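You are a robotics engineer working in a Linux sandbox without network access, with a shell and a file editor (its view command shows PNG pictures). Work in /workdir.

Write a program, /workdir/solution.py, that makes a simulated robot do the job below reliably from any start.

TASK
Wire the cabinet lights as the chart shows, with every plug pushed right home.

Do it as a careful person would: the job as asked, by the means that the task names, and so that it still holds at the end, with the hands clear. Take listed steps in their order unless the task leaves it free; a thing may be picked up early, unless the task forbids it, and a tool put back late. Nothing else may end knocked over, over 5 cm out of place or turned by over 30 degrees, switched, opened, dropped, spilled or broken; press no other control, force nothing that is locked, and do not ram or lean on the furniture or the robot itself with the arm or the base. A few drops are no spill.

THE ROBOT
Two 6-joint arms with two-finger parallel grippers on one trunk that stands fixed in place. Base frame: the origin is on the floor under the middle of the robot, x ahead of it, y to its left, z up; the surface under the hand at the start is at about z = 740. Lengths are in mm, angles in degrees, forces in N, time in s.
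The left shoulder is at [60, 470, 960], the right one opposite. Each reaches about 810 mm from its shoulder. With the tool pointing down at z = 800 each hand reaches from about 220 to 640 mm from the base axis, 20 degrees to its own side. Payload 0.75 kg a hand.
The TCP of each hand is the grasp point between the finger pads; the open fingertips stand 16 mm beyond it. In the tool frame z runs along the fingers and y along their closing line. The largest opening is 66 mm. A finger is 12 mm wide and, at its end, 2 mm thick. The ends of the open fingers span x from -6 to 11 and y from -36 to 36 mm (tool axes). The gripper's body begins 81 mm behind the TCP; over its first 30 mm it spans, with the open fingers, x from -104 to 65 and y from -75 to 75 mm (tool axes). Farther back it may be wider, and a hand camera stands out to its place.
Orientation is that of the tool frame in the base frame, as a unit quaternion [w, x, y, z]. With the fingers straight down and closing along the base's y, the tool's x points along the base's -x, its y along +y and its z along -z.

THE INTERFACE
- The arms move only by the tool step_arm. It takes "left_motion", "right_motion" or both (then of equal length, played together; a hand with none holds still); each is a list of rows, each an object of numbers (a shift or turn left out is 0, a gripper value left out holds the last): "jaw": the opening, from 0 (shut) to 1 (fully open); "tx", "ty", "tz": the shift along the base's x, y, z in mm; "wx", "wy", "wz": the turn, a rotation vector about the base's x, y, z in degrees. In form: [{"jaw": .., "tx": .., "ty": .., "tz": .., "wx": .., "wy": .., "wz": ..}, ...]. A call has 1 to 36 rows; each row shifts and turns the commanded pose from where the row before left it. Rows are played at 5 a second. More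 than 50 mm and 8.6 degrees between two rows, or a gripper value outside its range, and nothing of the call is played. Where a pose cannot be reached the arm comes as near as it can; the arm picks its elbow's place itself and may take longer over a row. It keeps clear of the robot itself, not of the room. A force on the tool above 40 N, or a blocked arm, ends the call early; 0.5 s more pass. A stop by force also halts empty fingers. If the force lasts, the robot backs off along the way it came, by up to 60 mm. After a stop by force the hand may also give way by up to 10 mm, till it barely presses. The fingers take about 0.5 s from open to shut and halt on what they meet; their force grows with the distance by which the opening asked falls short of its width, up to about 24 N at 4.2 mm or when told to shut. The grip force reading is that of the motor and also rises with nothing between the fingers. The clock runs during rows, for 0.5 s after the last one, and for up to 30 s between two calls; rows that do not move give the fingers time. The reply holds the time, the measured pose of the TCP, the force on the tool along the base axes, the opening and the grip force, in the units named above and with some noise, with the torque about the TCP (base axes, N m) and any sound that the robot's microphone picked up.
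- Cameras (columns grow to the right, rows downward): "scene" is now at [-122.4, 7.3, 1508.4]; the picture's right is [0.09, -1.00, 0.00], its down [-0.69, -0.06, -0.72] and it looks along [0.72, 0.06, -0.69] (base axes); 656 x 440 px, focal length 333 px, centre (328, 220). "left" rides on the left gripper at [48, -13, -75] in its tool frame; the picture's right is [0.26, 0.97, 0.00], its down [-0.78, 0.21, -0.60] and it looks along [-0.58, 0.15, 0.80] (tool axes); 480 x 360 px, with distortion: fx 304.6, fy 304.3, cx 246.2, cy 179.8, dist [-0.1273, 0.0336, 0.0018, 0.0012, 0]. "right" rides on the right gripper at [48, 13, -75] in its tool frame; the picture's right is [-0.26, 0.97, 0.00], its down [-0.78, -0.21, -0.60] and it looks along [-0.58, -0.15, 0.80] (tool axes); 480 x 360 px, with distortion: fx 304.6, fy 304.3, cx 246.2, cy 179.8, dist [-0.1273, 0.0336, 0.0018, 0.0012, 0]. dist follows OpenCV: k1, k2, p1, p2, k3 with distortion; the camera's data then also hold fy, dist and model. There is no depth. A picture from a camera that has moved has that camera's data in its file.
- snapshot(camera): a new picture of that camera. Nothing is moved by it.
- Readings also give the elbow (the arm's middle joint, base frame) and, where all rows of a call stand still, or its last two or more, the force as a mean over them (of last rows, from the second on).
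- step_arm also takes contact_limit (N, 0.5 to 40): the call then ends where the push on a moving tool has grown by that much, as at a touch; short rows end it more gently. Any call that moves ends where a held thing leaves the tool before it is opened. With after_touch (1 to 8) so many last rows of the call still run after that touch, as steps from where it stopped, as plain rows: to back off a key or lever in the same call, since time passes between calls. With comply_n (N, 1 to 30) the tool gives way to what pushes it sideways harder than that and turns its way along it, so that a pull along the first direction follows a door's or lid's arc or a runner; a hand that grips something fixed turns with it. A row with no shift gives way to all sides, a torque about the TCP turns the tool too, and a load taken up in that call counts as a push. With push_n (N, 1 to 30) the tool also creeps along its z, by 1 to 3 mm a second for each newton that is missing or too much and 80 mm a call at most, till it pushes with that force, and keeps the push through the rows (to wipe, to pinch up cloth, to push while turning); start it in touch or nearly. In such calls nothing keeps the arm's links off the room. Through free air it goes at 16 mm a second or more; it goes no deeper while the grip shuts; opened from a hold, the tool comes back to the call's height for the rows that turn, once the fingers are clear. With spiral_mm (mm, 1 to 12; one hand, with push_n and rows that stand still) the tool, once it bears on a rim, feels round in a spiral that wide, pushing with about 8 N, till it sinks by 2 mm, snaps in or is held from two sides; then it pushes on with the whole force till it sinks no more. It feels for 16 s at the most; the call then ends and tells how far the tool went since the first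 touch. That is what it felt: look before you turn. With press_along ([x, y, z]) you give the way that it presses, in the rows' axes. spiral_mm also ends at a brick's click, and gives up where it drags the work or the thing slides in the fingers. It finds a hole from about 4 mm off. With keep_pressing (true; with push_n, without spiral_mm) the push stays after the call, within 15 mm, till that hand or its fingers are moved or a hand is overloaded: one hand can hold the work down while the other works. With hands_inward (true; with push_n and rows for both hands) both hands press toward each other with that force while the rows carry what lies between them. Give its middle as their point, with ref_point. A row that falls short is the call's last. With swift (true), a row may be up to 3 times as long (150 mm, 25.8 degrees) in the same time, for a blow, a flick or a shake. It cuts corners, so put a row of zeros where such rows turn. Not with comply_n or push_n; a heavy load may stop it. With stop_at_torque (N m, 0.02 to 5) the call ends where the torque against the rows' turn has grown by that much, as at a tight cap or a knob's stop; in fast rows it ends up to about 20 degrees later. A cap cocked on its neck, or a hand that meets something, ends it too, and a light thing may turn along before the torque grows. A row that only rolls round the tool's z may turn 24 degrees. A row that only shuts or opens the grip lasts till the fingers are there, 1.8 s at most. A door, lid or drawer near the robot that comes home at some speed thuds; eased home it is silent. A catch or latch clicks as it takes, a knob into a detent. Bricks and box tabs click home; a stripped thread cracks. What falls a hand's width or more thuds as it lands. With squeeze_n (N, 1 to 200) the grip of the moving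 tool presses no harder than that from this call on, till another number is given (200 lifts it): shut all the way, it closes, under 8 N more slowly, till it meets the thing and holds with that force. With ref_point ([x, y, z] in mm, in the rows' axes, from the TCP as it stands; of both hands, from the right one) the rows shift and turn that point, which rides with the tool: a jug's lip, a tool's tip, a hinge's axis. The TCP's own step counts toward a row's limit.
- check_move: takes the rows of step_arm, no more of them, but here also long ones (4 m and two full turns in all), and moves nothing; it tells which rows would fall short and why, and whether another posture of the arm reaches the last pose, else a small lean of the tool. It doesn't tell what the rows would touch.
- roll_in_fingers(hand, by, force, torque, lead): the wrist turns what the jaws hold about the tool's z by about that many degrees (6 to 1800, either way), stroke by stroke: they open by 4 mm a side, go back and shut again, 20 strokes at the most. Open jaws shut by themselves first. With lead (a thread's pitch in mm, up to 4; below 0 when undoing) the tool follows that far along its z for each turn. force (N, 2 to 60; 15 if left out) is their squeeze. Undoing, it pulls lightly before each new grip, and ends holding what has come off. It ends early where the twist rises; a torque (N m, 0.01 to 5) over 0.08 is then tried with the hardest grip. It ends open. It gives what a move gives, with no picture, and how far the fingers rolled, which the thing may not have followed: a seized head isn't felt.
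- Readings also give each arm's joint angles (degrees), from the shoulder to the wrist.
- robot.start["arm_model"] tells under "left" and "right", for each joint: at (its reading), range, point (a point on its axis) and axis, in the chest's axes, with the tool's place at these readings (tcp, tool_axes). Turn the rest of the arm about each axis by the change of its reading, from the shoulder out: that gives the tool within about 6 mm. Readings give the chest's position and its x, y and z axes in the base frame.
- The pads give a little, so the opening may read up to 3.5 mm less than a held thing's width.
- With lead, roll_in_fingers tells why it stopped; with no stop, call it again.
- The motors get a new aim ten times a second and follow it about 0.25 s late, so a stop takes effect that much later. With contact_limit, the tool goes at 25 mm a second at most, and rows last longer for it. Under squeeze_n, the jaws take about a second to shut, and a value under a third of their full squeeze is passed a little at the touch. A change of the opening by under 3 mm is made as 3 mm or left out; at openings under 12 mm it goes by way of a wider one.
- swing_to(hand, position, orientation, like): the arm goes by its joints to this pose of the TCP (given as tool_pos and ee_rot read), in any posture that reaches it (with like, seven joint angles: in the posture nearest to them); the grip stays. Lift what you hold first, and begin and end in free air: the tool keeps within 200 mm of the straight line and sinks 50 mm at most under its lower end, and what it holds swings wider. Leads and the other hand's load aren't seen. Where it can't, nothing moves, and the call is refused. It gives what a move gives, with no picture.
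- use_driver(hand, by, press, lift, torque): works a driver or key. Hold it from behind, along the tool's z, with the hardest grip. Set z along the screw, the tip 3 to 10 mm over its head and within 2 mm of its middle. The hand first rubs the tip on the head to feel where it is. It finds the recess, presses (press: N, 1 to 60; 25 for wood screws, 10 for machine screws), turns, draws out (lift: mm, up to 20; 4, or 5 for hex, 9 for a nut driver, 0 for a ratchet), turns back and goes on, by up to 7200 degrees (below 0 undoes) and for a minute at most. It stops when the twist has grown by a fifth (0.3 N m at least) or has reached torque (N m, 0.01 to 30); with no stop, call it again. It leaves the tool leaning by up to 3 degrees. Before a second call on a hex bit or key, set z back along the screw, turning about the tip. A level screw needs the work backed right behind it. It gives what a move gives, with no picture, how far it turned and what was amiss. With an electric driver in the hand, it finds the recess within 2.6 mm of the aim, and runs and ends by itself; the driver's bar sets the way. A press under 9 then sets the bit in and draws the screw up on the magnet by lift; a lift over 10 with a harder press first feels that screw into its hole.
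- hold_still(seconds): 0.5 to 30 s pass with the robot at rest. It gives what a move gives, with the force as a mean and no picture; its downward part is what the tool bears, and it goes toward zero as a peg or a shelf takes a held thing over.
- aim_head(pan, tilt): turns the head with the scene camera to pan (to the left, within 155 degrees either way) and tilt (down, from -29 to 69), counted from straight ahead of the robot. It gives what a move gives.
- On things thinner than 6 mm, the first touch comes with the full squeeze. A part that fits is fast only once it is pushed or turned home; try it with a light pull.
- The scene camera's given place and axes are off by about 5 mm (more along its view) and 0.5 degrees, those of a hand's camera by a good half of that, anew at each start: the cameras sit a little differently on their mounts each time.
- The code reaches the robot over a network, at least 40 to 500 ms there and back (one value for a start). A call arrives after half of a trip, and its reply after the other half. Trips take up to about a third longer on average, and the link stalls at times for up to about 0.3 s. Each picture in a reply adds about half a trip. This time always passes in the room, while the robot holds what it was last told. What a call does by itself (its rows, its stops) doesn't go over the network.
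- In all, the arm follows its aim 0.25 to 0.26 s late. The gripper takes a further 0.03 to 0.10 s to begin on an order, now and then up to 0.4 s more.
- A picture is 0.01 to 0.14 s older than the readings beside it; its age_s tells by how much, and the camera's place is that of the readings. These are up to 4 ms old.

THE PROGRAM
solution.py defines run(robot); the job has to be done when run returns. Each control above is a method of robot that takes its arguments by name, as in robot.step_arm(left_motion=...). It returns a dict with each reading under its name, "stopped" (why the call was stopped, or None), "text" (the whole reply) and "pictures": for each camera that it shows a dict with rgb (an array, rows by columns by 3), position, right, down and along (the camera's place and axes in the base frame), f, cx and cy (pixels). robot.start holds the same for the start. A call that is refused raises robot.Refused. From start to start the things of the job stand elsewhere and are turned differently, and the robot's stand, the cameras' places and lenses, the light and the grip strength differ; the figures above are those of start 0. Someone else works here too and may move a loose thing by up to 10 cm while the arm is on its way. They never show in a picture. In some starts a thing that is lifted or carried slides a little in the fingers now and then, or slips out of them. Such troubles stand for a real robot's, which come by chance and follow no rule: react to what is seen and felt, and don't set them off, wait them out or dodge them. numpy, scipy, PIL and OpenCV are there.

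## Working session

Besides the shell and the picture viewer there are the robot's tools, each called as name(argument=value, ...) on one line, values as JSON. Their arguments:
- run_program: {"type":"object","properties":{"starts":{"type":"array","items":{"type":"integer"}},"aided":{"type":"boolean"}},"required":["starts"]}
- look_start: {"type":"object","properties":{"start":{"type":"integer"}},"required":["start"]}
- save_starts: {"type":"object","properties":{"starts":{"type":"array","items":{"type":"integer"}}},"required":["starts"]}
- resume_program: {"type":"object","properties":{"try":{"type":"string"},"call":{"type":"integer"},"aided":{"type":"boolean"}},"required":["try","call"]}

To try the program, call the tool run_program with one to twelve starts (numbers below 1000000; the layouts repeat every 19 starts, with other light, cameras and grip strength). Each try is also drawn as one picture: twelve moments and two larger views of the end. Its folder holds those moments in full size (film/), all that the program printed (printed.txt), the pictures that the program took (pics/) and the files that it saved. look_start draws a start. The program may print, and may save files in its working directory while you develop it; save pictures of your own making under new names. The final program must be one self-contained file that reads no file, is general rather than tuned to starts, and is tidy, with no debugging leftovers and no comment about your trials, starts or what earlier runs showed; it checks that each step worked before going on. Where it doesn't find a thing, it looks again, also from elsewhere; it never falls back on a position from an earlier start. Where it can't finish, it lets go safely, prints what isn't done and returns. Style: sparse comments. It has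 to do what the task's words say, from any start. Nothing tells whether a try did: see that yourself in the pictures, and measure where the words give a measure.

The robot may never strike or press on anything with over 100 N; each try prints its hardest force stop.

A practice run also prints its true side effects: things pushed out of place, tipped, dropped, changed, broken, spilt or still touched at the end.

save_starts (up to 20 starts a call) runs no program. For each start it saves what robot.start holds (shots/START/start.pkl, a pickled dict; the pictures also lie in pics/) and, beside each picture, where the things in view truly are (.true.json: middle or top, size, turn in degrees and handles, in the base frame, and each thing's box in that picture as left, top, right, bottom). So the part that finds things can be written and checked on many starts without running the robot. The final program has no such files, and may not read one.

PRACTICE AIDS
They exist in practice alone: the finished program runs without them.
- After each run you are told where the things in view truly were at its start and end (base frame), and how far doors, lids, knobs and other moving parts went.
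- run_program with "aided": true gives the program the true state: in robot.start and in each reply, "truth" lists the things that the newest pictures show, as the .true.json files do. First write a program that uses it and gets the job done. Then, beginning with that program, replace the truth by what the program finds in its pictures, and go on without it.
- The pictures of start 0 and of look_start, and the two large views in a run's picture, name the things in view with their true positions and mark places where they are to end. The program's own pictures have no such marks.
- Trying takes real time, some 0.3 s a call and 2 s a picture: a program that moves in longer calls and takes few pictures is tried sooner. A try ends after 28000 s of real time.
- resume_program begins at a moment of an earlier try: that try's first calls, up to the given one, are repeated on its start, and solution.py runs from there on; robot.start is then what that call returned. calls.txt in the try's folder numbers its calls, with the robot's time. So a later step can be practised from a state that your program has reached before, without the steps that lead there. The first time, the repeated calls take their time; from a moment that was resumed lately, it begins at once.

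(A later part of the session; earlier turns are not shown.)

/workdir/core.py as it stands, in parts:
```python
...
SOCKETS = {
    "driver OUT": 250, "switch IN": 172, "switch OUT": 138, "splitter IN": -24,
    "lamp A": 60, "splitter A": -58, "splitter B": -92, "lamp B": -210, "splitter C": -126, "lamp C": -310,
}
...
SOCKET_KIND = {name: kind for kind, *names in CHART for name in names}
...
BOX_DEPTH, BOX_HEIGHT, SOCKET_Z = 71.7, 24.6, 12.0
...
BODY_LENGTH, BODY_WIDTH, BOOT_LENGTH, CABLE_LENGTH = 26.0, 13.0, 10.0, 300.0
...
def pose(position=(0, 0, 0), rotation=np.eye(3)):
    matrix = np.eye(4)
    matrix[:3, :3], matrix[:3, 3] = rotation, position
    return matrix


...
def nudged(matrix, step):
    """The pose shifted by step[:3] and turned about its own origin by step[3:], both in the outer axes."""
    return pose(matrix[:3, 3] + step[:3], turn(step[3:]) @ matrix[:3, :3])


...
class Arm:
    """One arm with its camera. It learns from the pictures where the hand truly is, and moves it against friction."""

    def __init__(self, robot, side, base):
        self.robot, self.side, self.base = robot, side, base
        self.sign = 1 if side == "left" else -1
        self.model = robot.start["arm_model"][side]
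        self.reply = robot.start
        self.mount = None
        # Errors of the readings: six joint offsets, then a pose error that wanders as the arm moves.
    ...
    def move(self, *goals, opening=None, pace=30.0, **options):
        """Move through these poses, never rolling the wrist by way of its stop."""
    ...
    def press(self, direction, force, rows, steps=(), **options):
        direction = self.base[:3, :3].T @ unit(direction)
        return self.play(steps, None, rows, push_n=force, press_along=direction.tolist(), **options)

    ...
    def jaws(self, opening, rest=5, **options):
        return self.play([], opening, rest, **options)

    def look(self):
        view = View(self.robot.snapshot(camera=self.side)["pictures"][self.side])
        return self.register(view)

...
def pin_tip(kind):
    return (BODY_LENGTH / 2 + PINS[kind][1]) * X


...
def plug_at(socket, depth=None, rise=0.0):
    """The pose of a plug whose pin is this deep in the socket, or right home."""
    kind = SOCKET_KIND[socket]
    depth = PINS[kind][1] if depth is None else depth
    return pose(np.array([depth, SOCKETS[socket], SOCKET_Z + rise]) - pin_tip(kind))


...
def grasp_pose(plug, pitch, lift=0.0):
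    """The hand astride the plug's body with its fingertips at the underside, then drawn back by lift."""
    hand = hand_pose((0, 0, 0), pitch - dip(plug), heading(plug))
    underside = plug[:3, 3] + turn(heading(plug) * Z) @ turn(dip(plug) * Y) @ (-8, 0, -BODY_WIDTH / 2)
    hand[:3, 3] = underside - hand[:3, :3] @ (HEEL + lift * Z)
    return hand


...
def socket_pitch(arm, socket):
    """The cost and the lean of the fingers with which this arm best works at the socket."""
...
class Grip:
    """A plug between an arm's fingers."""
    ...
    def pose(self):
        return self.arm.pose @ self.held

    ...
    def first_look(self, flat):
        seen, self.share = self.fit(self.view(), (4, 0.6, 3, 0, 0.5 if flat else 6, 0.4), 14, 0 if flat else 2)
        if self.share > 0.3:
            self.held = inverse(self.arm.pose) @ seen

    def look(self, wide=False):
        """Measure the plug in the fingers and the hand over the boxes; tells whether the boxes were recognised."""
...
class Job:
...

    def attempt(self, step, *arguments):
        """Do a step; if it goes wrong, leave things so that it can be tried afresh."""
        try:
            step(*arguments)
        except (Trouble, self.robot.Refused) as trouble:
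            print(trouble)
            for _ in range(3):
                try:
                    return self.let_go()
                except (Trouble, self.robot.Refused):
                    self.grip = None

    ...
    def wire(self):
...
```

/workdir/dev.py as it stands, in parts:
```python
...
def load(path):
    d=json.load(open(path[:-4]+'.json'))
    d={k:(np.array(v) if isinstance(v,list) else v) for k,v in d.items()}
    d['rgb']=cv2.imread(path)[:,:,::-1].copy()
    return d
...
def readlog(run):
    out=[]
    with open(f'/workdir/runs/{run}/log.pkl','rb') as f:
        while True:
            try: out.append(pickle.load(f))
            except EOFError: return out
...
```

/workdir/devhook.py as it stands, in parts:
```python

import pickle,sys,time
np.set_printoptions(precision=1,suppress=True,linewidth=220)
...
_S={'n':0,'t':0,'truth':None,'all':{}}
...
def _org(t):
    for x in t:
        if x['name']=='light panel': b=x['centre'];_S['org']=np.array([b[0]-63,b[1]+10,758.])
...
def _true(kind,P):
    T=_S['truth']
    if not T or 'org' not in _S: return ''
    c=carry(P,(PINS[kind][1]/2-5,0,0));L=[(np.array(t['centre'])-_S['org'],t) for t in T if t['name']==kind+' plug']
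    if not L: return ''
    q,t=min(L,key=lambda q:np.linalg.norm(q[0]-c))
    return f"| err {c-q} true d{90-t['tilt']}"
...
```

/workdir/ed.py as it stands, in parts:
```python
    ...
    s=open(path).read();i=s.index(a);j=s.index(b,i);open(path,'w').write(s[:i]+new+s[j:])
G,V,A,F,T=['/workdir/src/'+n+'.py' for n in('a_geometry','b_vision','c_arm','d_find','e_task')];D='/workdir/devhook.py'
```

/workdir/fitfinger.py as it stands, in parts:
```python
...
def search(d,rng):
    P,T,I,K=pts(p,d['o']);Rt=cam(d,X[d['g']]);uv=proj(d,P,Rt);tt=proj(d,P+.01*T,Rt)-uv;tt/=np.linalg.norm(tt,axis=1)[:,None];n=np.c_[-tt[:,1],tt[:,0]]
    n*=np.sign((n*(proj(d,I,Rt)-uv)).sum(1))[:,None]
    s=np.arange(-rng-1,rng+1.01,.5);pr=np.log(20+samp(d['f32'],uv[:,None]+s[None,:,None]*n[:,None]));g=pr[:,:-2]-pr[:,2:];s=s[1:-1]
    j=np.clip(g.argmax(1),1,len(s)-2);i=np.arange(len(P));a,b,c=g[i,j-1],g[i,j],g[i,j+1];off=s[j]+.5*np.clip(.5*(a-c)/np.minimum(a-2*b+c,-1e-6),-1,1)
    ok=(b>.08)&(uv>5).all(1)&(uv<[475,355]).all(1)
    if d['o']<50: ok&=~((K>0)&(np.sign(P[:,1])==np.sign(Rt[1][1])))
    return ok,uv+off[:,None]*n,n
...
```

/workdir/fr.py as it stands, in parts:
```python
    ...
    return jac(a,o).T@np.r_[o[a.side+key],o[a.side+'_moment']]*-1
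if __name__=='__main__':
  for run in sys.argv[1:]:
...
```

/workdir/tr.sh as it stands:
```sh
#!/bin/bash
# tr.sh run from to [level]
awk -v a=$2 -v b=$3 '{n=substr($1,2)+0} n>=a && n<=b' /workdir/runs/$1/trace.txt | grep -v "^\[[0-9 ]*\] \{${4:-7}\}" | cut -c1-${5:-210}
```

```bash
cd /workdir && ./tr.sh 019_start112 213 224 7 200 | grep -v "settle"; python - <<'E'
from dev import readlog
L=readlog('019_start112')
for n in list(range(186,222))+list(range(488,512)):
    name,k,o=L[n]
    if name=='step_arm':
        print(n,o['right_tool_pos'],[round(x) for x in o.get('right_mean force',o['right_ft_force'])],[round(x) for x in o.get('left_mean force',o['left_ft_force'])],[l for l in o['text'].split('\n') if 'heard' in l or 'press' in l.lower()][:2])
E
```

```text
[213 349]      shove [23.3 -1.   0.2] [ -5.6 -24.3  22.4] p6.8
[214 350]      shove [14.9  3.2 10.8] [  5.5 -21.1  23. ] p8.2
[215 352]      shove [-0.2  3.  13.6] [  5.3 -21.4  23.2] p8.0
[216 354]      shove [-7.   7.3 12.5] [  5.2 -21.3  23.2] p7.9
[217 355]      shove [-12.6  13.1   7. ] [  5.2 -21.3  23.1] p7.9
[218 357]      shove [-1.9  2.7  8. ] [  5.2 -21.4  23.1] p7.9
[219 357]     look False 0.51 held [9.  0.1 7.4] tip [ 40.3 -21.1  15.9] h1 d-2 | err [12.3  2.5  1.8] true d1
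[219 357] HOME splitter IN
[224 368] plugs 0.0 [130.2 117.4   6.5] h47 d0 0.75 39 [];
[224 368] FIND ('black', ['switch OUT'], 'splitter IN') [130.2 117.4   6.5] h47 d0 switch OUT
187 [330.3, -51.9, 771.1] [4, -7, 25] [-13, 9, 4] ['right_still pressing with: 20']
189 [330.3, -51.9, 771.1] [4, -7, 25] [-4, -1, 2] ['right_still pressing with: 20']
190 [330.3, -51.9, 771.1] [4, -8, 26] [-6, 3, 2] ['right_still pressing with: 20']
191 [330.4, -51.9, 771.0] [5, -7, 24] [-7, 4, 3] ['right_still pressing with: 20']
192 [330.4, -51.9, 771.0] [4, -7, 24] [-11, 7, 2] ['right_still pressing with: 20']
193 [330.4, -51.9, 771.0] [4, -7, 24] [-17, 11, 2] ['right_still pressing with: 20']
194 [330.4, -51.9, 771.0] [5, -5, 23] [-15, 3, 4] ['right_still pressing with: 20']
195 [330.5, -51.9, 771.0] [4, -7, 25] [-16, 5, 5] ['right_still pressing with: 20']
196 [330.5, -51.9, 771.0] [3, -7, 26] [-21, 8, 5] ['right_still pressing with: 20']
197 [330.4, -51.8, 771.0] [2, -9, 28] [-20, 6, -2] ['right_still pressing with: 20']
198 [330.4, -51.8, 771.0] [4, -6, 23] [-19, 5, -3] ['right_still pressing with: 20']
199 [330.4, -51.8, 771.1] [4, -6, 24] [-20, 6, -2] ['right_still pressing with: 20']
200 [330.5, -51.7, 771.0] [5, -5, 22] [-19, 2, 4] ['right_still pressing with: 20']
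201 [330.5, -51.9, 771.1] [4, -9, 28] [-27, 9, 3] ['right_still pressing with: 20']
202 [330.6, -51.9, 771.1] [5, -6, 24] [-28, 7, 9] ['right_still pressing with: 20']
203 [330.6, -51.9, 771.1] [5, -7, 24] [-33, 8, 7] ['right_still pressing with: 20']
204 [330.3, -50.8, 771.3] [0, 2, 1] [-1, 1, 9] []
205 [330.2, -50.8, 771.3] [1, 1, 1] [-5, 2, 2] []
206 [330.2, -50.9, 771.3] [1, 1, 1] [-10, 8, 2] []
207 [330.3, -50.9, 771.3] [1, 1, 0] [-14, 8, 2] []
208 [330.3, -51.0, 771.3] [1, 1, 0] [-15, 5, 7] []
209 [330.3, -51.0, 771.2] [0, 1, 1] [-21, 9, 5] []
210 [330.3, -51.1, 771.2] [0, 1, 0] [-22, 4, 6] []
211 [330.3, -51.1, 771.2] [1, 1, 0] [-25, 7, 7] []
212 [330.4, -51.1, 771.2] [1, 0, 1] [-28, 8, 5] []
213 [330.6, -51.2, 771.2] [1, 0, 1] [-30, 8, 2] []
214 [331.6, -51.5, 771.1] [1, 0, 0] [-21, 4, -8] []
215 [331.4, -51.4, 771.2] [0, 0, 2] [-6, 4, -11] []
216 [331.3, -51.3, 771.2] [0, 0, 2] [0, 0, -10] []
217 [331.3, -51.3, 771.2] [0, 0, 0] [6, -6, -4] []
218 [331.3, -51.4, 771.2] [0, 0, 1] [-5, 4, -5] []
220 [331.2, -51.4, 771.1] [0, 0, 0] [-2, 2, -1] []
221 [331.2, -51.4, 771.1] [0, 0, 0] [5, -5, -4] []
488 [344.6, -109.5, 772.9] [1, 2, 0] [-15, 6, 12] []
489 [344.6, -109.6, 772.8] [1, 2, 0] [-19, 14, 11] []
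490 [344.5, -109.8, 772.7] [1, 1, 0] [-19, 6, 12] []
491 [344.5, -109.9, 772.7] [1, 1, 1] [-20, 7, 16] []
492 [344.5, -110.0, 772.6] [1, 1, 0] [-26, 14, 17] []
493 [345.7, -110.5, 772.7] [1, 0, 0] [-24, 10, 9] []
494 [345.6, -110.5, 772.6] [1, 0, 0] [-26, 8, 12] []
495 [345.5, -110.5, 772.6] [0, 0, 0] [-29, 11, 12] []
496 [345.9, -110.7, 772.6] [0, 0, 0] [-27, 7, 10] []
497 [345.8, -110.7, 772.6] [0, 0, 0] [-29, 8, 14] []
498 [345.8, -110.7, 772.6] [1, 0, 0] [-33, 14, 14] []
499 [345.7, -110.7, 772.5] [0, 0, 0] [-33, 7, 14] []
500 [345.6, -110.7, 772.5] [0, 0, 0] [-34, 11, 11] []
501 [345.3, -110.6, 772.6] [0, 1, 0] [-36, 13, 12] []
502 [345.3, -110.6, 772.7] [0, 0, 0] [-3, -3, 2] []
503 [345.4, -110.6, 772.7] [0, 0, 0] [-9, 3, 4] []
504 [345.4, -110.6, 772.7] [0, 0, 0] [-15, 6, 11] []
505 [345.4, -110.6, 772.8] [0, 0, 0] [-17, 9, 14] []
506 [345.5, -110.6, 772.8] [0, 0, 0] [-18, 9, 16] []
507 [345.5, -110.6, 772.8] [0, 0, 0] [-24, 15, 15] []
508 [345.5, -110.7, 772.8] [0, 0, 0] [-30, 15, 16] []
509 [345.5, -110.7, 772.8] [0, 0, 0] [-33, 14, 14] []
510 [345.6, -110.7, 772.8] [0, 0, 0] [-22, 3, 4] []
511 [345.6, -110.7, 772.8] [0, 0, 0] [-4, 4, 0] []
```

```bash
cd /workdir && cat > fin.py <<'E'
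# snaps and true depths (aided runs)
import sys,numpy as np
from dev import readlog
from core import SOCKETS,SOCKET_KIND
for run in sys.argv[1:]:
    L=readlog(run);snaps=[n for n,(a,k,o) in enumerate(L) if 'snap' in o.get('text','').replace('snapshot','')];pops=[n for n,(a,k,o) in enumerate(L) if 'pop' in o.get('text','')]
    P=None;D={}
    for n,(name,k,o) in enumerate(L):
        T=o.get('truth') or []
        for t in T:
            if t['name']=='light panel': P=t
        if P is None: continue
        a=np.radians(P['yaw']+90) if 'yaw' in P else np.radians(P['turn']+90);R=np.array([[np.cos(a),np.sin(a)],[-np.sin(a),np.cos(a)]])
        for t in T:
            if t['name'].endswith(' plug'):
                q=R@(np.array(t['centre'][:2])-P['centre'][:2])+[63,-10]
                for s,y in SOCKETS.items():
                    if abs(q[1]-y)<5 and -40<q[0]<5 and t['name'].startswith(SOCKET_KIND[s]): D[s]=q[0]+(3 if SOCKET_KIND[s]=='black' else 11)
    print(run,len(snaps),'snaps',pops,' '.join(f"{D[s]:.1f}" if s in D else '--' for s in SOCKETS))
E
python - <<'E'
from dev import readlog
L=readlog('019_start112');print([t for t in L[0][2]['truth'] if t['name'] in('light panel','black plug')][:3])
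E
python fin.py 019_start{95,96,97,98,99,101,104,106,108,109,112,113}
```

```text
[{'name': 'black plug', 'centre': [612.0, 490.0, 764.0], 'size': [13.0, 13.0, 66.0], 'yaw': -90.0, 'tilt': 90, 'foot_top_z': [758.0, 771.0]}, {'name': 'black plug', 'centre': [612.0, 410.0, 764.0], 'size': [13.0, 13.0, 66.0], 'yaw': -90.0, 'tilt': 90, 'foot_top_z': [758.0, 771.0]}, {'name': 'black plug', 'centre': [612.0, 345.0, 764.0], 'size': [13.0, 13.0, 66.0], 'yaw': -90.0, 'tilt': 90, 'foot_top_z': [758.0, 771.0]}]
019_start95 10 snaps [] 0.0 -1.0 0.0 0.0 0.0 0.0 0.0 -1.0 -1.0 -1.0
019_start96 10 snaps [] 0.0 0.0 0.0 0.0 0.0 -1.0 0.0 -1.0 -1.0 -1.0
019_start97 10 snaps [] -1.0 -2.0 0.0 0.0 -1.0 0.0 0.0 0.0 -1.0 -1.0
019_start98 10 snaps [] 0.0 0.0 0.0 -1.0 -1.0 -1.0 -1.0 -1.0 -1.0 -2.0
019_start99 10 snaps [] 1.0 0.0 0.0 0.0 0.0 -1.0 0.0 -1.0 0.0 -1.0
019_start101 10 snaps [] -2.0 -1.0 -2.0 0.0 0.0 0.0 1.0 1.0 0.0 1.0
019_start104 10 snaps [] -1.0 -2.0 -1.0 -1.0 0.0 0.0 -1.0 0.0 0.0 1.0
019_start106 10 snaps [] 0.0 -1.0 -1.0 -1.0 0.0 0.0 0.0 0.0 0.0 -1.0
019_start108 10 snaps [] 1.0 1.0 -1.0 0.0 0.0 0.0 0.0 0.0 0.0 0.0
019_start109 9 snaps [] 2.4 -18.5 1.7 -0.5 0.8 -1.4 -0.4 -1.7 -1.4 -2.4
019_start112 8 snaps [] 2.1 0.3 1.2 -1.5 0.4 -0.7 -0.9 -1.0 -- -2.5
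019_start113 10 snaps [124] -1.0 0.0 -1.0 -1.0 -1.0 0.0 0.0 -1.0 -- 0.0
```

```bash
cd /workdir && ./tr.sh 019_start112 440 488 7 260 | grep -v "settle\|shove" | tail -32; grep -h "^\[[0-9 ]*\] grasp" runs/019_*/trace.txt | awk '{print}' | python -c "
import sys,re
for l in sys.stdin:
    m=re.search(r'grasp (\w+) (\S+) (\S+) p(\S+) share (\S+) \[(.*?)\]',l)
    if m: x,y,z=map(float,m[6].split());print(f'p{m[4]}:{x:.0f},{z:.0f}',end=' ')
"
```

```text
[443 761]     look True 0.82 held [-3.9 -0.1 13.2] tip [-15.2 -93.9   1.8] h0 d20 | err [-0.6 -0.9  0.5] true d20
[443 761] carry_over done
[447 771]    press right 20 [344.9, -110.5, 772.6] [2.3, -2.3, 16.95]
[447 771] hold_panel done
[448 772]    drag [-13.4  10.8  14.5]
[449 772]     look True 0.86 held [-5.   0.1 13. ] tip [-12.3 -93.3   1.5] h1 d17 | err [ 0.8 -0.6 -0. ] true d16
[451 775]     look True 0.97 held [-5.5  0.3 13.1] tip [-11.6 -95.    9.8] h-1 d-1 | err [ 1.4 -0.6 -0.7] true d-3
[452 778]    press left 7 [352.0, 78.4, 779.2] [-11.28, 1.16, 8.35]
[453 778]     look True 0.90 held [-5.5  0.2 13.1] tip [-11.6 -95.1  10.4] h-1 d-1 | err [ 0.4 -0.7 -0.2] true d-3
[461 788]     look True 0.95 held [-5.5  0.2 13.1] tip [ -7.2 -92.7  10.5] h-0 d0 | err [ 0.8 -0.7 -0.5] true d-2
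[463 790]     look True 0.95 held [-5.5  0.2 13.1] tip [ -3.3 -92.1  12.7] h-0 d0 | err [ 0.7 -1.  -0.3] true d-2
[465 792]     look True 0.95 held [-5.5  0.2 13.2] tip [ -0.5 -91.9  13.3] h0 d0 | err [ 0.5 -1.  -0.7] true d-2
[467 794]     look True 0.88 held [-5.5  0.2 13.2] tip [  0.7 -91.8  13.5] h0 d0 | err [-0.3 -0.8 -0.4] true d-2
[469 796]     look True 0.88 held [-5.5  0.2 13.3] tip [  2.6 -91.9  11.9] h0 d0 | err [-0.4 -0.9 -0. ] true d-2
[471 798]     look True 0.96 held [-5.5  0.2 13.3] tip [  3.2 -92.   11.9] h-0 d0 | err [ 0.2 -0.9  0.1] true d-2
[473 800]     look True 0.92 held [-5.5  0.3 13.4] tip [  3.8 -92.   12. ] h1 d0 | err [-0.2 -1.2  0.2] true d-2
[473 800] enter done
p4:1,9 p5:1,10 p25:-3,14 p5:-0,10 p27:-4,16 p12:-4,14 p40:-3,17 p9:0,19 p7:-1,11 p13:-2,12 p5:3,13 p5:-3,12 p4:1,8 p5:4,8 p4:-0,9 p19:-1,12 p5:5,8 p39:-7,17 p10:-3,11 p9:-2,11 p25:-1,9 p5:-4,12 p4:2,8 p4:0,9 p4:-1,10 p7:2,10 p4:-2,9 p21:-1,12 p22:2,12 p8:-2,12 p4:-0,9 p6:5,13 p4:-0,10 p5:1,10 p15:-3,13 p10:0,10 p6:7,8 p23:-2,13 p19:-3,13 p15:-2,11 p18:0,12 p8:3,15 p5:2,12 p5:4,14 p4:-2,10 p6:-3,8 p3:-3,14 p2:-2,12 p4:0,8 p4:-0,14 p7:1,10 p20:-2,9 p34:-8,19 p-1:-1,12 p4:-3,11 p10:3,10 p4:-1,9 p4:-3,3 p6:8,8 p4:-2,10 p6:8,9 p5:0,7 p7:-1,10 p5:4,8 p39:-3,15 p35:-7,14 p23:-7,17 p20:5,9 p17:2,10 p9:-2,10 p6:5,10 p4:0,8 p4:2,7 p5:2,7 p6:9,7 p5:3,7 p6:-2,9 p9:5,11 p5:6,13 p5:0,9 p5:0,9 p5:0,9 p4:0,8 p9:-1,11 p38:-5,17 p25:-8,17 p7:-0,9 p11:-2,10 p21:-6,9 p4:-0,9 p4:0,9 p5:6,13 p2:-3,12 p27:-1,13 p5:-3,10 p5:2,9 p12:2,9 p5:-2,10 p11:4,13 p5:-0,10 p2:-2,10 p6:5,10 p5:4,12 p13:-1,11 p33:-2,14 p5:11,9 p4:-1,10 p3:6,9 p4:2,10 p4:-3,11 p5:-4,13 p-3:1,9 p5:3,13 p9:-1,14 p4:-1,11 p8:-2,18 p6:4,11 p4:1,9 p7:2,10 p4:-0,9 p4:-3,11 p5:-2,13 p2:-1,8 p4:-2,10 p4:2,12 p4:-0,9 p2:-2,8 p26:-3,15 p4:-5,9 p8:-1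,8 p4:-2,10 p4:-1,10 p5:-2,9 p4:2,13 p4:-0,9 p4:-1,9 p4:-1,9 p4:0,9 p16:2,11 p4:0,7 p15:-0,11 p12:-3,11 p5:-1,10 p4:-1,10 
```

```bash
cd /workdir && ./tr.sh 019_start112 143 157 9 200; ./tr.sh 019_start96 348 360 9 200;  python - <<'E'
from dev import readlog
L=readlog('019_start112')
for n in range(447,476):
    name,k,o=L[n]
    if name=='step_arm':
        print(n,o['right_tool_pos'],[round(x) for x in o.get('right_mean force',o['right_ft_force'])],[round(x) for x in o.get('left_mean force',o['left_ft_force'])],o.get('right_still pressing with'),o['stopped'],{a:b for a,b in k.items() if 'motion' not in a})
E
```

```text
[143 242]       fix left  True [-1.1  0.2  0.2  0.1 -0.5 -0.3]
[143 242] plugs 0.0 [211.8 174.6   6.5] h-0 d0 0.90 79 [1]; [211.3  94.7   7.2] h-0 d1 0.85 79 [0];
[143 242] FIND ('black', ['switch OUT', 'splitter IN'], None) [211.3  94.7   7.2] h-0 d1 splitter IN
[145 249]       fix left  False [0. 0. 0. 0. 0. 0.]
[145 249]       fit [ 1.7  1.  -1.8  0.  -0.   0.2] 0.86
[145 249]   measure [212.7  95.6   6.2] h0 d-0 | err [0.7 0.6 0.2] true d0
[149 255]       settle [ 0.  -0.8  0.5  0.1  0.1 -0.1]
[150 255]       fix left  False [0. 0. 0. 0. 0. 0.]
[150 255]       fit [-0.3  1.3 -1.3  0.   0.  -0.1] 0.89
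[150 255]   measure [211.7  96.7   6.2] h-0 d0 | err [-0.3  1.7  0.2] true d0
[153 260]       settle [-0.1 -0.5 -0.4 -0.1  0.1 -0. ]
[154 262]    press left 3 [605.9, 263.5, 780.7] [-3.07, 0.85, 0.12]
[155 264]    press left 7 [608.9, 262.3, 776.1] [-0.92, 0.14, 7.44]
[157 266]       fit [ 1.2  0.2 -0.4  0.  -0.1 -0.1] 0.77
[157 266] grasp left r-1 12.0 p6 share 0.77 [8.  0.2 9.1] [212.9  95.7   5.8] h-0 d-0 | err [-0.1  0.7 -1.2] true d0
[348 513]       fix left  True [ 1.3 -0.1  0.2 -0.1  0.5  0.2]
[348 513] plugs 0.0 [129.2  39.    6.5] h-53 d-0 0.97 69 []; [-38.4  79.1  12.8] h-158 d-4 0.69 66 [0];
[348 513] FIND ('white', ['lamp A', 'splitter A'], None) [129.2  39.    6.5] h-53 d-0 splitter A
[350 519]       fix left  True [-1.2  0.5 -0.5  0.1 -0.1 -0.3]
[350 519]       fit [ 1.3 -0.8 -1.6  0.   0.   1.9] 0.78
[350 519]       fit [ 1.  -0.5 -1.1  1.7  1.6  2.1] 0.83
[350 519]   measure [130.   38.6   6.5] h-52 d0 | err [ 0.2  0.1 -0.5] true d4
[352 522]       settle [-0.6 -1.4 -0.9 -0.1  0.  -0.2]
[353 522]       fix left  False [0. 0. 0. 0. 0. 0.]
[353 522]       fit [ 0.5 -0.  -1.  -0.  -0.  -0.7] 0.72
[353 522]       fit [0.  0.2 0.2 5.3 4.3 0.2] 0.86
[353 522]   measure [129.5  39.1   7.8] h-51 d7 | err [-0.2  0.6  0.5] true d4
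[357 527]       settle [-0.4 -2.   3.1  0.2 -0.  -0.1]
[358 529]    press left 3 [423.8, 49.3, 783.1] [3.02, -3.09, -1.42]
[359 531]    press left 7 [426.1, 46.5, 775.3] [3.17, -3.27, 1.96]
447 [344.9, -110.5, 772.6] [2, -2, 17] [-5, 3, 13] 20 None {'push_n': 20, 'press_along': [-0.28734515022157636, 0.0012537876970439646, -0.9578262852211512], 'comply_n': 2, 'keep_pressing': True}
448 [345.0, -110.5, 772.6] [7, -2, 23] [-13, 11, 15] 20 None {}
450 [345.1, -110.4, 772.5] [6, -5, 27] [-10, -4, 11] 20 None {}
452 [345.0, -110.4, 772.6] [6, -4, 26] [-11, 1, 8] 20 None {'push_n': 7, 'press_along': [0.9999904807207344, -0.00436330928474657, 6.741105165647005e-17], 'comply_n': 1}
454 [344.9, -110.4, 772.6] [5, -3, 25] [-1, -10, 2] 20 None {}
455 [344.8, -110.3, 772.7] [4, -4, 24] [8, -11, -3] 20 None {}
456 [344.7, -110.3, 772.8] [4, -3, 24] [9, -10, -2] 20 None {}
457 [344.7, -110.3, 772.8] [4, -3, 23] [4, 6, 4] 20 None {}
458 [344.7, -110.4, 772.7] [4, -4, 23] [-7, 11, 5] 20 None {}
459 [344.8, -110.3, 772.7] [4, -7, 28] [-9, 11, 7] 20 None {}
460 [344.7, -110.2, 772.7] [4, -6, 27] [0, -4, -2] 20 None {}
462 [344.7, -110.2, 772.7] [3, -6, 26] [-4, 4, -4] 20 None {}
464 [344.7, -110.2, 772.8] [3, -6, 25] [-4, 4, 2] 20 None {}
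466 [344.7, -110.2, 772.8] [3, -6, 24] [-6, 10, 2] 20 None {}
468 [344.7, -110.2, 772.7] [4, -6, 26] [-8, 10, 2] 20 None {}
470 [344.7, -110.2, 772.7] [4, -5, 24] [-8, 8, 2] 20 None {}
472 [344.7, -110.2, 772.7] [2, -6, 24] [-8, 5, -5] 20 None {}
474 [344.7, -110.2, 772.7] [3, -6, 25] [-7, 2, -3] 20 None {}
475 [344.7, -110.3, 772.7] [4, -5, 23] [-10, 3, 1] 20 None {}
```

```bash
cd /workdir && cat mkexp.py; for s in "96 284 298" "96 316 326" "98 281 297" "101 318 325" "112 430 440"; do set -- $s; echo == $1; ./tr.sh 019_start$1 $2 $3 7 170 | grep -v settle; done
```

```text
import sys,json
from dev import readlog
run,body=sys.argv[1:3]
s=readlog(run)[0][2]
open('solution.py','w').write(open('core.py').read()+f"\nMODEL={json.loads(json.dumps(s['arm_model']))!r}\n"+open(body).read())
== 96
[284 398] grasp right r1 12.0 p13 share 0.63 [-1.4  0.1 11. ] [214.4 -45.9   7.7] h0 d-0 | err [2.4 3.1 0.7] true d0
[286 404]     look True 0.56 held [-1.4  0.2 11. ] tip [-19.5 -58.   46.2] h-1 d11 | err [ 0.9  0.4 -0.2] true d11
[288 408]    press right 12 [249.8, -36.3, 776.9] [-3.29, -1.37, 14.25]
[289 410]    press right 1 [249.8, -37.4, 776.6] [-1.53, 1.12, 7.81]
[292 411]     look True 0.75 held [-1.2  0.2 10.6] tip [-16.2 -60.7   6.1] h-1 d11 | err [0.3 0.6 1. ] true d11
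[292 411] LEVEL 2 p13 share 0.75 [-1.2  0.2 10.6] [-42.7 -60.4  11.4] h-1 d11 | err [0.3 0.6 1. ] true d11
[294 415]    press right 12 [253.8, -30.4, 775.7] [0.44, 1.61, 8.47]
[295 417]    press right 1 [253.6, -30.8, 775.7] [-0.16, 0.98, 6.62]
[298 418]     look True 0.79 held [-1.3  0.2 10.5] tip [-12.7 -52.6   9.3] h-1 d8 | err [-0.5  0.7  0.9] true d8
[298 418] LEVEL 2 p11 share 0.79 [-1.3  0.2 10.5] [-39.5 -52.3  13.2] h-1 d8 | err [-0.5  0.7  0.9] true d8
[298 418] carry_over TROUBLE the plug is held at a bad angle
[298 418] connect TROUBLE the plug is held at a bad angle
== 96
[318 458] grasp left r-0 12.0 p33 share 0.47 [-1.6  0.1 13.5] [198.4 -43.8   8.9] h-16 d13 | err [ 0.3 -0.4 -0.5] true d11
[320 464]     look True 0.10 held [-1.6  0.1 13.5] tip [-19.3  63.3  46.3] h2 d28 | err [ 1.7 -0.4  3.1] true d27
[322 469]    press left 12 [247.3, 69.9, 787.8] [-4.2, -0.54, 14.71]
[323 470]    press left 1 [246.2, 74.8, 787.9] [-3.93, -0.53, 9.54]
[326 471]     look True 0.05 held [-2.9  0.1  9.6] tip [-10.2  62.   26.5] h0 d0 | err [ 1.8 -0.2  7.6] true d25
[326 471] LEVEL 4 p4 share 0.05 [-2.9  0.1  9.6] [-37.2  61.8  26.6] h0 d0 | err [ 1.8 -0.2  7.6] true d25
== 98
[281 455]    press left 3 [495.8, -2.2, 779.1] [4.49, -5.63, 0.55]
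[283 457] grasp left r-1 12.1 p26 share 0.45 [-2.6 -0.2 15.2] [213.4  24.3   6.6] h-0 d0 | err [ 0.4 -0.7 -0.4] true d0
[285 463]     look True 0.71 held [-2.9 -0.1 15.2] tip [-23.3  58.5  34.7] h0 d22 | err [ 0.5  0.5 -0. ] true d21
[287 468]    press left 12 [250.4, 37.2, 783.4] [-6.95, 10.57, 14.53]
[288 469]    press left 1 [251.2, 37.8, 783.5] [-4.58, 7.01, 5.97]
[291 471]     look True 0.51 held [-3.   0.2 14.7] tip [-13.3  64.1   4.9] h1 d22 | err [-0.5 -0.3  0.2] true d20
[291 471] LEVEL 4 p25 share 0.51 [-3.   0.2 14.7] [-38.4  63.7  14.9] h1 d22 | err [-0.5 -0.3  0.2] true d20
[293 476]    press left 12 [253.3, 28.2, 780.4] [0.39, -1.55, 7.4]
[294 478]    press left 1 [253.1, 28.6, 780.2] [-0.31, 1.02, 6.78]
[297 479]     look True 0.65 held [-5.4  0.7 16.5] tip [-8.9 55.9  4.2] h0 d13 | err [ 1.7  0.7 -3.3] true d12
[297 479] LEVEL 4 p17 share 0.65 [-5.4  0.7 16.5] [-35.2  55.7  10.2] h0 d13 | err [ 1.7  0.7 -3.3] true d12
[297 479] carry_over TROUBLE the plug is held at a bad angle
[297 479] connect TROUBLE the plug is held at a bad angle
== 101
[319 432]     look True 0.72 held [-3.7 -0.2 16.3] tip [-17.7 -54.3  46.9] h-0 d23 | err [ 2.3 -0.2 -2.5] true d22
[321 436]    press right 12 [338.0, -64.4, 784.0] [-3.43, -3.55, 14.58]
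[322 438]    press right 1 [337.6, -66.2, 783.6] [-1.83, -2.03, 6.33]
[325 439]     look True 0.47 held [-3.5 -0.2 20.7] tip [-12.  -62.1  11.3] h-0 d-10 | err [ 2.4 -0.  -6.9] true d24
[325 439] LEVEL 4 p-6 share 0.47 [-3.5 -0.2 20.7] [-38.6 -62.    6.8] h-0 d-10 | err [ 2.4 -0.  -6.9] true d24
[325 439] carry_over TROUBLE the plug is held at a bad angle
[325 439] connect TROUBLE the plug is held at a bad angle
== 112
[430 740] grasp left r-0 11.8 p39 share 0.90 [-3.1 -0.3 14.9] [ 211.3 -116.2    6.6] h1 d3 | err [-0.7 -0.2 -0.5] true d0
[432 746]     look True 0.88 held [-3.  -0.3 14.8] tip [-19.9 -93.   35.8] h1 d34 | err [-1.5 -1.2  1.9] true d32
[434 751]    press left 12 [358.2, 81.8, 790.9] [-5.2, 3.21, 14.56]
[435 753]    press left 1 [357.5, 82.9, 790.8] [-4.43, 2.44, 7.94]
[438 754]     look True 0.00 held [-4.7 -0.3 10.4] tip [-11.2 -86.8  22.4] h1 d1 | err [ 0.8 -1.   6.7] true d30
[438 754] LEVEL 4 p4 share 0.00 [-4.7 -0.3 10.4] [-38.2 -87.1  22.7] h1 d1 | err [ 0.8 -1.   6.7] true d30
```

```bash
cd /workdir && cat exp6.py; cat runs/019_start98/calls.txt | sed -n 283,292p | cut -c1-150
```

```text
import pickle
np.set_printoptions(precision=1,suppress=True,linewidth=200)
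def run(robot):
    side=SIDE
    robot.start['arm_model']=MODEL
    arm=Arm(robot,side,np.eye(4))
    def F(): return np.array(arm.reply.get(side+'_mean force') or arm.reply[side+'_ft_force'])
    def C():
        J=arm.jacobian*np.r_[[np.degrees(1)/1000]*3,1,1,1][:,None]
        return (J/np.array([170,900,800,75,160,40]))@J[:3].T*np.r_[[1000]*3,[np.degrees(1)]*3][:,None]
    drag=np.array(DRAG);ax=unit(np.cross(arm.pose[:3,2],arm.pose[:3,1])*[1,1,0]);ax*=np.sign(ax[0])
    for i in range(30):
        load=drag-F();push=load@ax
        goal=min(max(push,0)+3.5,28)
        o=arm.play([C()@(goal*ax-load)],rest=2)
        print(i,'%.0f'%goal,drag-F(),o[side+'_tool_pos'],o[side+'_moment'],'p%.1f'%np.degrees(np.arcsin(arm.pose[0,2])),'snap' in o['text'],bool(o['stopped']),round(o['time_s'],1))
        if 'snap' in o['text']: break
    for i in range(3):
        o=arm.play(arm.steps_for(C()@F(),15),rest=2);print(F(),o[side+'_tool_pos'])
    o=arm.jaws(25,3);print(F(),o[side+'_tool_pos'])
    o=robot.snapshot(camera=side)
283 457.3 s snapshot
284 462.7 s step_arm
285 463.0 s snapshot
286 464.9 s step_arm
287 467.8 s step_arm
288 469.4 s step_arm
289 470.6 s step_arm
290 470.9 s snapshot
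291 471.5 s snapshot
292 473.0 s step_arm
```

```bash
cd /workdir && cat replay.py; ls runs/019_start98; cat dev.py | head -40; nproc; tail -1 runs/019_start98/trace.txt
```

```text
from dev import readlog
class Replay:
    class Refused(Exception): pass
    def __init__(s,run):
        s.log=readlog(run);s.start=s.log[0][2];s.i=0
    def __getattr__(s,name):
        def call(**k):
            s.i+=1
            n,kk,o=s.log[s.i]
            assert n==name,(n,name,s.i)
            return o
        return call
calls.txt
film
film.png
log.pkl
pics
printed.txt
solution.py
trace.txt
views.pkl
import json,cv2,numpy as np,glob,pickle
from scipy.spatial.transform import Rotation as Rot
def load(path):
    d=json.load(open(path[:-4]+'.json'))
    d={k:(np.array(v) if isinstance(v,list) else v) for k,v in d.items()}
    d['rgb']=cv2.imread(path)[:,:,::-1].copy()
    return d
def pose(d):
    R=Rot.from_matrix(np.c_[d['right'],d['down'],d['along']]).as_matrix()
    return R,np.array(d['position'],float)
def proj(d,P,Rt=None):
    R,t=Rt if Rt is not None else pose(d)
    q=(P-t)@R
    x=q[...,0]/q[...,2];y=q[...,1]/q[...,2]
    if 'dist' in d:
        k1,k2,p1,p2,k3=d['dist'];r2=x*x+y*y;k=1+k1*r2+k2*r2*r2
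        x,y=x*k+2*p1*x*y+p2*(r2+2*x*x),y*k+p1*(r2+2*y*y)+2*p2*x*y
    return np.stack([d['f']*x+d['cx'],d.get('fy',d['f'])*y+d['cy']],-1)
def top(d,z,x0,x1,y0,y1,s=2,Rt=None):
    xs=np.arange(x1,x0,-1/s);ys=np.arange(y1,y0,-1/s)
    X,Y=np.meshgrid(xs,ys,indexing='ij')
    uv=proj(d,np.stack([X,Y,0*X+z],-1),Rt).astype(np.float32)
    return cv2.remap(d['rgb'][:,:,::-1],uv[...,0],uv[...,1],cv2.INTER_CUBIC)
def grid(im,x1,y1,s,step=20):
    im=im.copy()
    for y in range(-1000,1000,step):
        c=int((y1-y)*s)
        if 0<=c<im.shape[1]:
            cv2.line(im,(c,0),(c,8),(0,0,255),1)
            if y%(2*step)==0: cv2.putText(im,str(y),(c-10,20),0,0.4,(0,0,255),1)
    for x in range(-1000,1000,step):
        r=int((x1-x)*s)
        if 0<=r<im.shape[0]:
            cv2.line(im,(0,r),(8,r),(0,0,255),1);cv2.putText(im,str(x),(10,r+4),0,0.4,(0,0,255),1)
    return im
def readlog(run):
    out=[]
    with open(f'/workdir/runs/{run}/log.pkl','rb') as f:
        while True:
            try: out.append(pickle.load(f))
2
[711 1168] END real 1994 cpu 133
```

```bash
cd /workdir && cat > mkres.py <<'E'
# mkres.py body.py RUN:CALL ... : solution.py that restores the job's state at those calls and runs body(job)
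import sys,os,pickle,base64,zlib,numpy as np
from dev import readlog
class Stop(BaseException): pass
def state(run,call):
    path=f'states/{run}_{call}.pkl'
    if os.path.exists(path): return pickle.load(open(path,'rb'))
    L=readlog(run);src=open(f'runs/{run}/solution.py').read().split('import pickle,sys,time')[0]
    G={};exec(src,G);G['print']=lambda *a:None
    class R:
        class Refused(Exception): pass
        start=L[0][2];i=0
        def __getattr__(s,name):
            def f(**k):
                s.i+=1
                if s.i>call:
                    fr=sys._getframe(1);S['stack']=[]
                    while fr:
                        if 'self' in fr.f_locals and type(fr.f_locals['self']).__name__=='Job':
                            S['stack'].append((fr.f_code.co_name,{a:b for a,b in fr.f_locals.items() if isinstance(b,(str,int,float,list,tuple,np.ndarray,type(None))) and a not in('plugs','options','spots','arguments')}))
                        fr=fr.f_back
                    raise Stop
                assert L[s.i][0]==name,(s.i,name)
                return L[s.i][2]
            return f
    S={};job=G['Job'](R())
    try: job.wire()
    except Stop: pass
    slim=lambda o:{a:b for a,b in o.items() if a not in('pictures','truth')}
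    S.update(time=L[call][2]['time_s'],start=slim(L[0][2]),n=call,
      arms=[{a:(slim(b) if a=='reply' else b) for a,b in vars(arm).items() if a!='robot'} for arm in job.arms],
      job={a:b for a,b in vars(job).items() if a not in('robot','arms','grip')},
      grip=job.grip and {a:(job.arms.index(b) if a=='arm' else b) for a,b in vars(job.grip).items()},
      org=[t['centre'] for o in L[:call+1] for t in o[2].get('truth') or [] if t['name']=='light panel'][-1:])
    os.makedirs('states',exist_ok=True);pickle.dump(S,open(path,'wb'));return S
if __name__=='__main__':
    A=[]
    for spec in sys.argv[2:]:
        run,c=spec.split(':');S=state(run,int(c));A.append(S);print(spec,S['time'],[a for a,b in S['stack']],S['job']['socket'])
    blob=base64.b64encode(zlib.compress(pickle.dumps(A))).decode()
    open('solution.py','w').write(open('core.py').read()+open('devhook.py').read()+f'''
import base64,zlib
def _run(robot):
    S=min(pickle.loads(zlib.decompress(base64.b64decode({blob!r}))),key=lambda S:abs(S['time']-robot.start['time_s']))
    robot.start={{**robot.start,**S['start']}};_S['n']=S['n']
    if S['org']: _org([dict(name='light panel',centre=S['org'][0])])
    job=Job.__new__(Job);job.robot=robot;vars(job).update(S['job']);job.arms=[]
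    for d in S['arms']:
        arm=Arm(robot,d['side'],d['base']);vars(arm).update(d);job.arms.append(arm)
    job.grip=None
    if S['grip']:
        d=dict(S['grip']);d['arm']=job.arms[d['arm']];job.grip=Grip(d['arm'],d['kind'],d['lying']);vars(job.grip).update(d)
    body(job,dict(S['stack']))
'''+open(sys.argv[1]).read())
E
cat > b1.py <<'E'
def body(job,stack):
    grip=job.grip;arm=grip.arm;socket=job.socket;pitch=socket_pitch(arm,socket)[1]
    flat = plug_at(socket, -16, BODY_WIDTH / 2 - SOCKET_Z)
    drop = np.sin(np.radians(grip.pitch - pitch)) * (pin_tip(grip.kind)[0] + 8)
    arm.move(nudged(grasp_pose(flat, pitch), np.r_[0, 0, drop, 0, 0, 0]), pace=15)
    def show(tag):
        grip.first_look(False);grip.look()
        print(tag,arm.pose[:3,3],arm.force,arm.opening,arm.reply[arm.side+'_grasp_force'],'p%.0f'%grip.pitch,'%.2f'%grip.share,grip.held[:3,3],_true(grip.kind,grip.pose))
    show('above')
    arm.press(-Z,4,6);show('touch')
    arm.press(-Z,5,10,squeeze_n=5);show('light')
    arm.press(-Z,7,6);show('more')
    arm.jaws(0,4,squeeze_n=200);show('shut')
    arm.move(nudged(arm.pose, np.r_[0, 0, 8, 0, 0, 0]));show('up')
E
(python mkres.py b1.py 019_start98:285 019_start96:286 >/dev/null &  python mkres.py b1.py 019_start101:319 019_start112:432 > /dev/null; wait); python mkres.py b1.py 019_start98:285 019_start96:286 019_start101:319 019_start112:432
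```

```text
Traceback (most recent call last):
  File "/workdir/mkres.py", line 39, in <module>
    run,c=spec.split(':');S=state(run,int(c));A.append(S);print(spec,S['time'],[a for a,b in S['stack']],S['job']['socket'])
                            ~~~~~^^^^^^^^^^^^
  File "/workdir/mkres.py", line 30, in state
    S.update(time=L[call][2]['time_s'],start=slim(L[0][2]),n=call,
                  ~~~~~~~~~~^^^^^^^^^^
KeyError: 'time_s'
Traceback (most recent call last):
  File "/workdir/mkres.py", line 39, in <module>
    run,c=spec.split(':');S=state(run,int(c));A.append(S);print(spec,S['time'],[a for a,b in S['stack']],S['job']['socket'])
                            ~~~~~^^^^^^^^^^^^
  File "/workdir/mkres.py", line 30, in state
    S.update(time=L[call][2]['time_s'],start=slim(L[0][2]),n=call,
                  ~~~~~~~~~~^^^^^^^^^^
KeyError: 'time_s'
Traceback (most recent call last):
  File "/workdir/mkres.py", line 39, in <module>
    run,c=spec.split(':');S=state(run,int(c));A.append(S);print(spec,S['time'],[a for a,b in S['stack']],S['job']['socket'])
                            ~~~~~^^^^^^^^^^^^
  File "/workdir/mkres.py", line 30, in state
    S.update(time=L[call][2]['time_s'],start=slim(L[0][2]),n=call,
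                  ~~~~~~~~~~^^^^^^^^^^
KeyError: 'time_s'
```

resume_program(try="019_start98", call=285, aided=true)

```text
start 98: the program crashed; ended at 463 s after 0 calls; force stops 1, the hardest at 46 N; side effects: cl white2 a is still touched; picture: runs/020_start98/film.png
truly, at the start (base frame, mm): black lead middle [413.0, 250.0, 761.0]; black plug middle [512.0, 290.0, 764.0], turned -90.0 degrees; black plug middle [512.0, 210.0, 764.0], turned -90.0 degrees; black lead middle [413.0, 105.0, 761.0]; black plug middle [512.0, 145.0, 764.0], turned -90.0 degrees; black plug middle [512.0, 65.0, 764.0], turned -90.0 degrees; white lead middle [413.0, -40.0, 761.0]; white plug middle [504.0, 0.0, 764.0], turned -90.0 degrees; white plug middle [504.0, -80.0, 764.0], turned -90.0 degrees; white lead middle [413.0, -185.0, 761.0]; white plug middle [504.0, -145.0, 764.0], turned -90.0 degrees; white plug middle [504.0, -225.0, 764.0], turned -90.0 degrees; white lead middle [413.0, -330.0, 761.0]; white plug middle [504.0, -290.0, 764.0], turned -90.0 degrees; white plug middle [504.0, -370.0, 764.0], turned -90.0 degrees; light panel middle [353.0, -40.0, 762.0], turned -90.0 degrees
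truly, at the end (base frame, mm): black lead middle [255.0, 171.0, 788.0]; black plug middle [288.0, 221.0, 771.0], turned 90.0 degrees; black plug middle [287.0, 143.0, 771.0], turned -90.0 degrees; black lead middle [233.0, 16.0, 786.0]; black plug middle [287.0, 109.0, 771.0], turned 90.0 degrees; black plug middle [287.0, -53.0, 771.0], turned -90.0 degrees; white lead middle [314.0, -8.0, 783.0]; white plug middle [243.0, 29.0, 802.0], turned -90.0 degrees; white plug middle [462.0, -86.0, 765.0], turned 69.0 degrees; white lead middle [413.0, -185.0, 761.0]; white plug middle [504.0, -145.0, 764.0], turned -90.0 degrees; white plug middle [504.0, -225.0, 764.0], turned -90.0 degrees; white lead middle [413.0, -330.0, 761.0]; white plug middle [504.0, -290.0, 764.0], turned -90.0 degrees; white plug middle [504.0, -370.0, 764.0], turned -90.0 degrees; light panel middle [353.0, -39.0, 762.0], turned -90.0 degrees
Traceback (most recent call last):
  File "solution.py", line 1646, in run
    _run(_Log(robot))
    ~~~~^^^^^^^^^^^^^
  File "solution.py", line 1560, in run
    job = Job(robot)
  File "solution.py", line 1103, in __init__
    base = find_panel(robot.start["pictures"]["scene"])
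                      ~~~~~~~~~~~~~~~~~~~~~~~^^^^^^^^^
KeyError: 'scene'
```

```bash
cd /workdir && sed -i "s/S.update(time=L\[call\]\[2\]\['time_s'\]/S.update(time=[o[2]['time_s'] for o in L[:call+1] if 'time_s' in o[2]][-1]/" mkres.py && python - <<'E'
from dev import readlog
print(readlog('020_start98')[0][2].keys())
E
(python mkres.py b1.py 019_start98:285 019_start96:286 >/dev/null &  python mkres.py b1.py 019_start101:319 019_start112:432 > /dev/null; wait); python mkres.py b1.py 019_start98:285 019_start96:286 019_start101:319 019_start112:432
```

```text
dict_keys(['stopped', 'text', 'time_s', 'left_tool_pos', 'left_ee_rot', 'left_ft_force', 'left_moment', 'left_opening', 'left_grasp_force', 'left_joint angles', 'left_elbow', 'right_tool_pos', 'right_ee_rot', 'right_ft_force', 'right_moment', 'right_opening', 'right_grasp_force', 'right_joint angles', 'right_elbow', 'chest position', 'chest axes', 'head pan, tilt', 'stops so far', 'taken', 'truth', 'pictures', 'arm_model'])
019_start98:285 462.7 ['level_plug', 'carry_over', 'connect', 'attempt', 'wire_lead', '<genexpr>', 'wire'] lamp A
019_start96:286 403.9 ['level_plug', 'carry_over', 'connect', 'attempt', 'wire_lead', '<genexpr>', 'wire'] splitter A
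019_start101:319 432.3 ['level_plug', 'carry_over', 'connect', 'attempt', 'wire_lead', '<genexpr>', 'wire'] splitter A
019_start112:432 746.2 ['level_plug', 'carry_over', 'connect', 'attempt', 'wire_lead', '<genexpr>', 'wire'] splitter B
```

resume_program(try="019_start98", call=285, aided=true)

```text
start 98: the program ran to its end; ended at 482 s after 18 calls; force stops 0; side effects: cl white2 a is still touched; cl black1 lead is still touched; cl white2 lead is still touched; picture: runs/021_start98/film.png
truly, at the start (base frame, mm): black lead middle [413.0, 250.0, 761.0]; black plug middle [512.0, 290.0, 764.0], turned -90.0 degrees; black plug middle [512.0, 210.0, 764.0], turned -90.0 degrees; black lead middle [413.0, 105.0, 761.0]; black plug middle [512.0, 145.0, 764.0], turned -90.0 degrees; black plug middle [512.0, 65.0, 764.0], turned -90.0 degrees; white lead middle [413.0, -40.0, 761.0]; white plug middle [504.0, 0.0, 764.0], turned -90.0 degrees; white plug middle [504.0, -80.0, 764.0], turned -90.0 degrees; white lead middle [413.0, -185.0, 761.0]; white plug middle [504.0, -145.0, 764.0], turned -90.0 degrees; white plug middle [504.0, -225.0, 764.0], turned -90.0 degrees; white lead middle [413.0, -330.0, 761.0]; white plug middle [504.0, -290.0, 764.0], turned -90.0 degrees; white plug middle [504.0, -370.0, 764.0], turned -90.0 degrees; light panel middle [353.0, -40.0, 762.0], turned -90.0 degrees
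truly, at the end (base frame, mm): black lead middle [255.0, 171.0, 788.0]; black plug middle [288.0, 221.0, 771.0], turned 90.0 degrees; black plug middle [287.0, 143.0, 771.0], turned -90.0 degrees; black lead middle [242.0, 15.0, 782.0]; black plug middle [287.0, 109.0, 771.0], turned 90.0 degrees; black plug middle [287.0, -53.0, 771.0], turned -90.0 degrees; white lead middle [316.0, -7.0, 775.0]; white plug middle [253.0, 33.0, 767.0], turned -89.0 degrees; white plug middle [461.0, -86.0, 765.0], turned 69.0 degrees; white lead middle [413.0, -185.0, 761.0]; white plug middle [504.0, -145.0, 764.0], turned -90.0 degrees; white plug middle [504.0, -225.0, 764.0], turned -90.0 degrees; white lead middle [413.0, -330.0, 761.0]; white plug middle [504.0, -289.0, 764.0], turned -90.0 degrees; white plug middle [504.0, -370.0, 764.0], turned -90.0 degrees; light panel middle [353.0, -39.0, 762.0], turned -90.0 degrees
above [-44.4  63.2  25.5] [-9.2 12.9 15.1] 11.9 25.0 p37 0.69 [-4.2  0.2 13.9] | err [ 1.2 -0.2  0.8] true d20
touch [-43.8  62.5  25.4] [-5.7  9.2  7.9] 11.9 25.1 p37 0.63 [-4.3  0.2 13.8] | err [0.9 0.1 0.8] true d20
light [-44.1  62.4  22.8] [-5.8  8.1  7.4] 12.4 6.4 p19 0.84 [-3.6  0.1 14.1] | err [ 0.2 -0.1 -0.7] true d14
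more [-43.6  61.5  19.1] [-4.5  5.   8.5] 12.6 6.7 p9 0.71 [-2.6  0.1 11.8] | err [-0.3 -0.1 -0.7] true d6
shut [-43.4  61.2  19. ] [-4.5  6.3 10.6] 11.9 24.6 p10 0.72 [-2.4 -0.  11.3] | err [-0.4 -0.5 -0.3] true d6
up [-42.9  62.1  19.7] [-0.5  1.6 -4.4] 11.9 24.6 p9 0.68 [-2.2 -0.1 11.1] | err [-1.1  0.3  0.6] true d6
```

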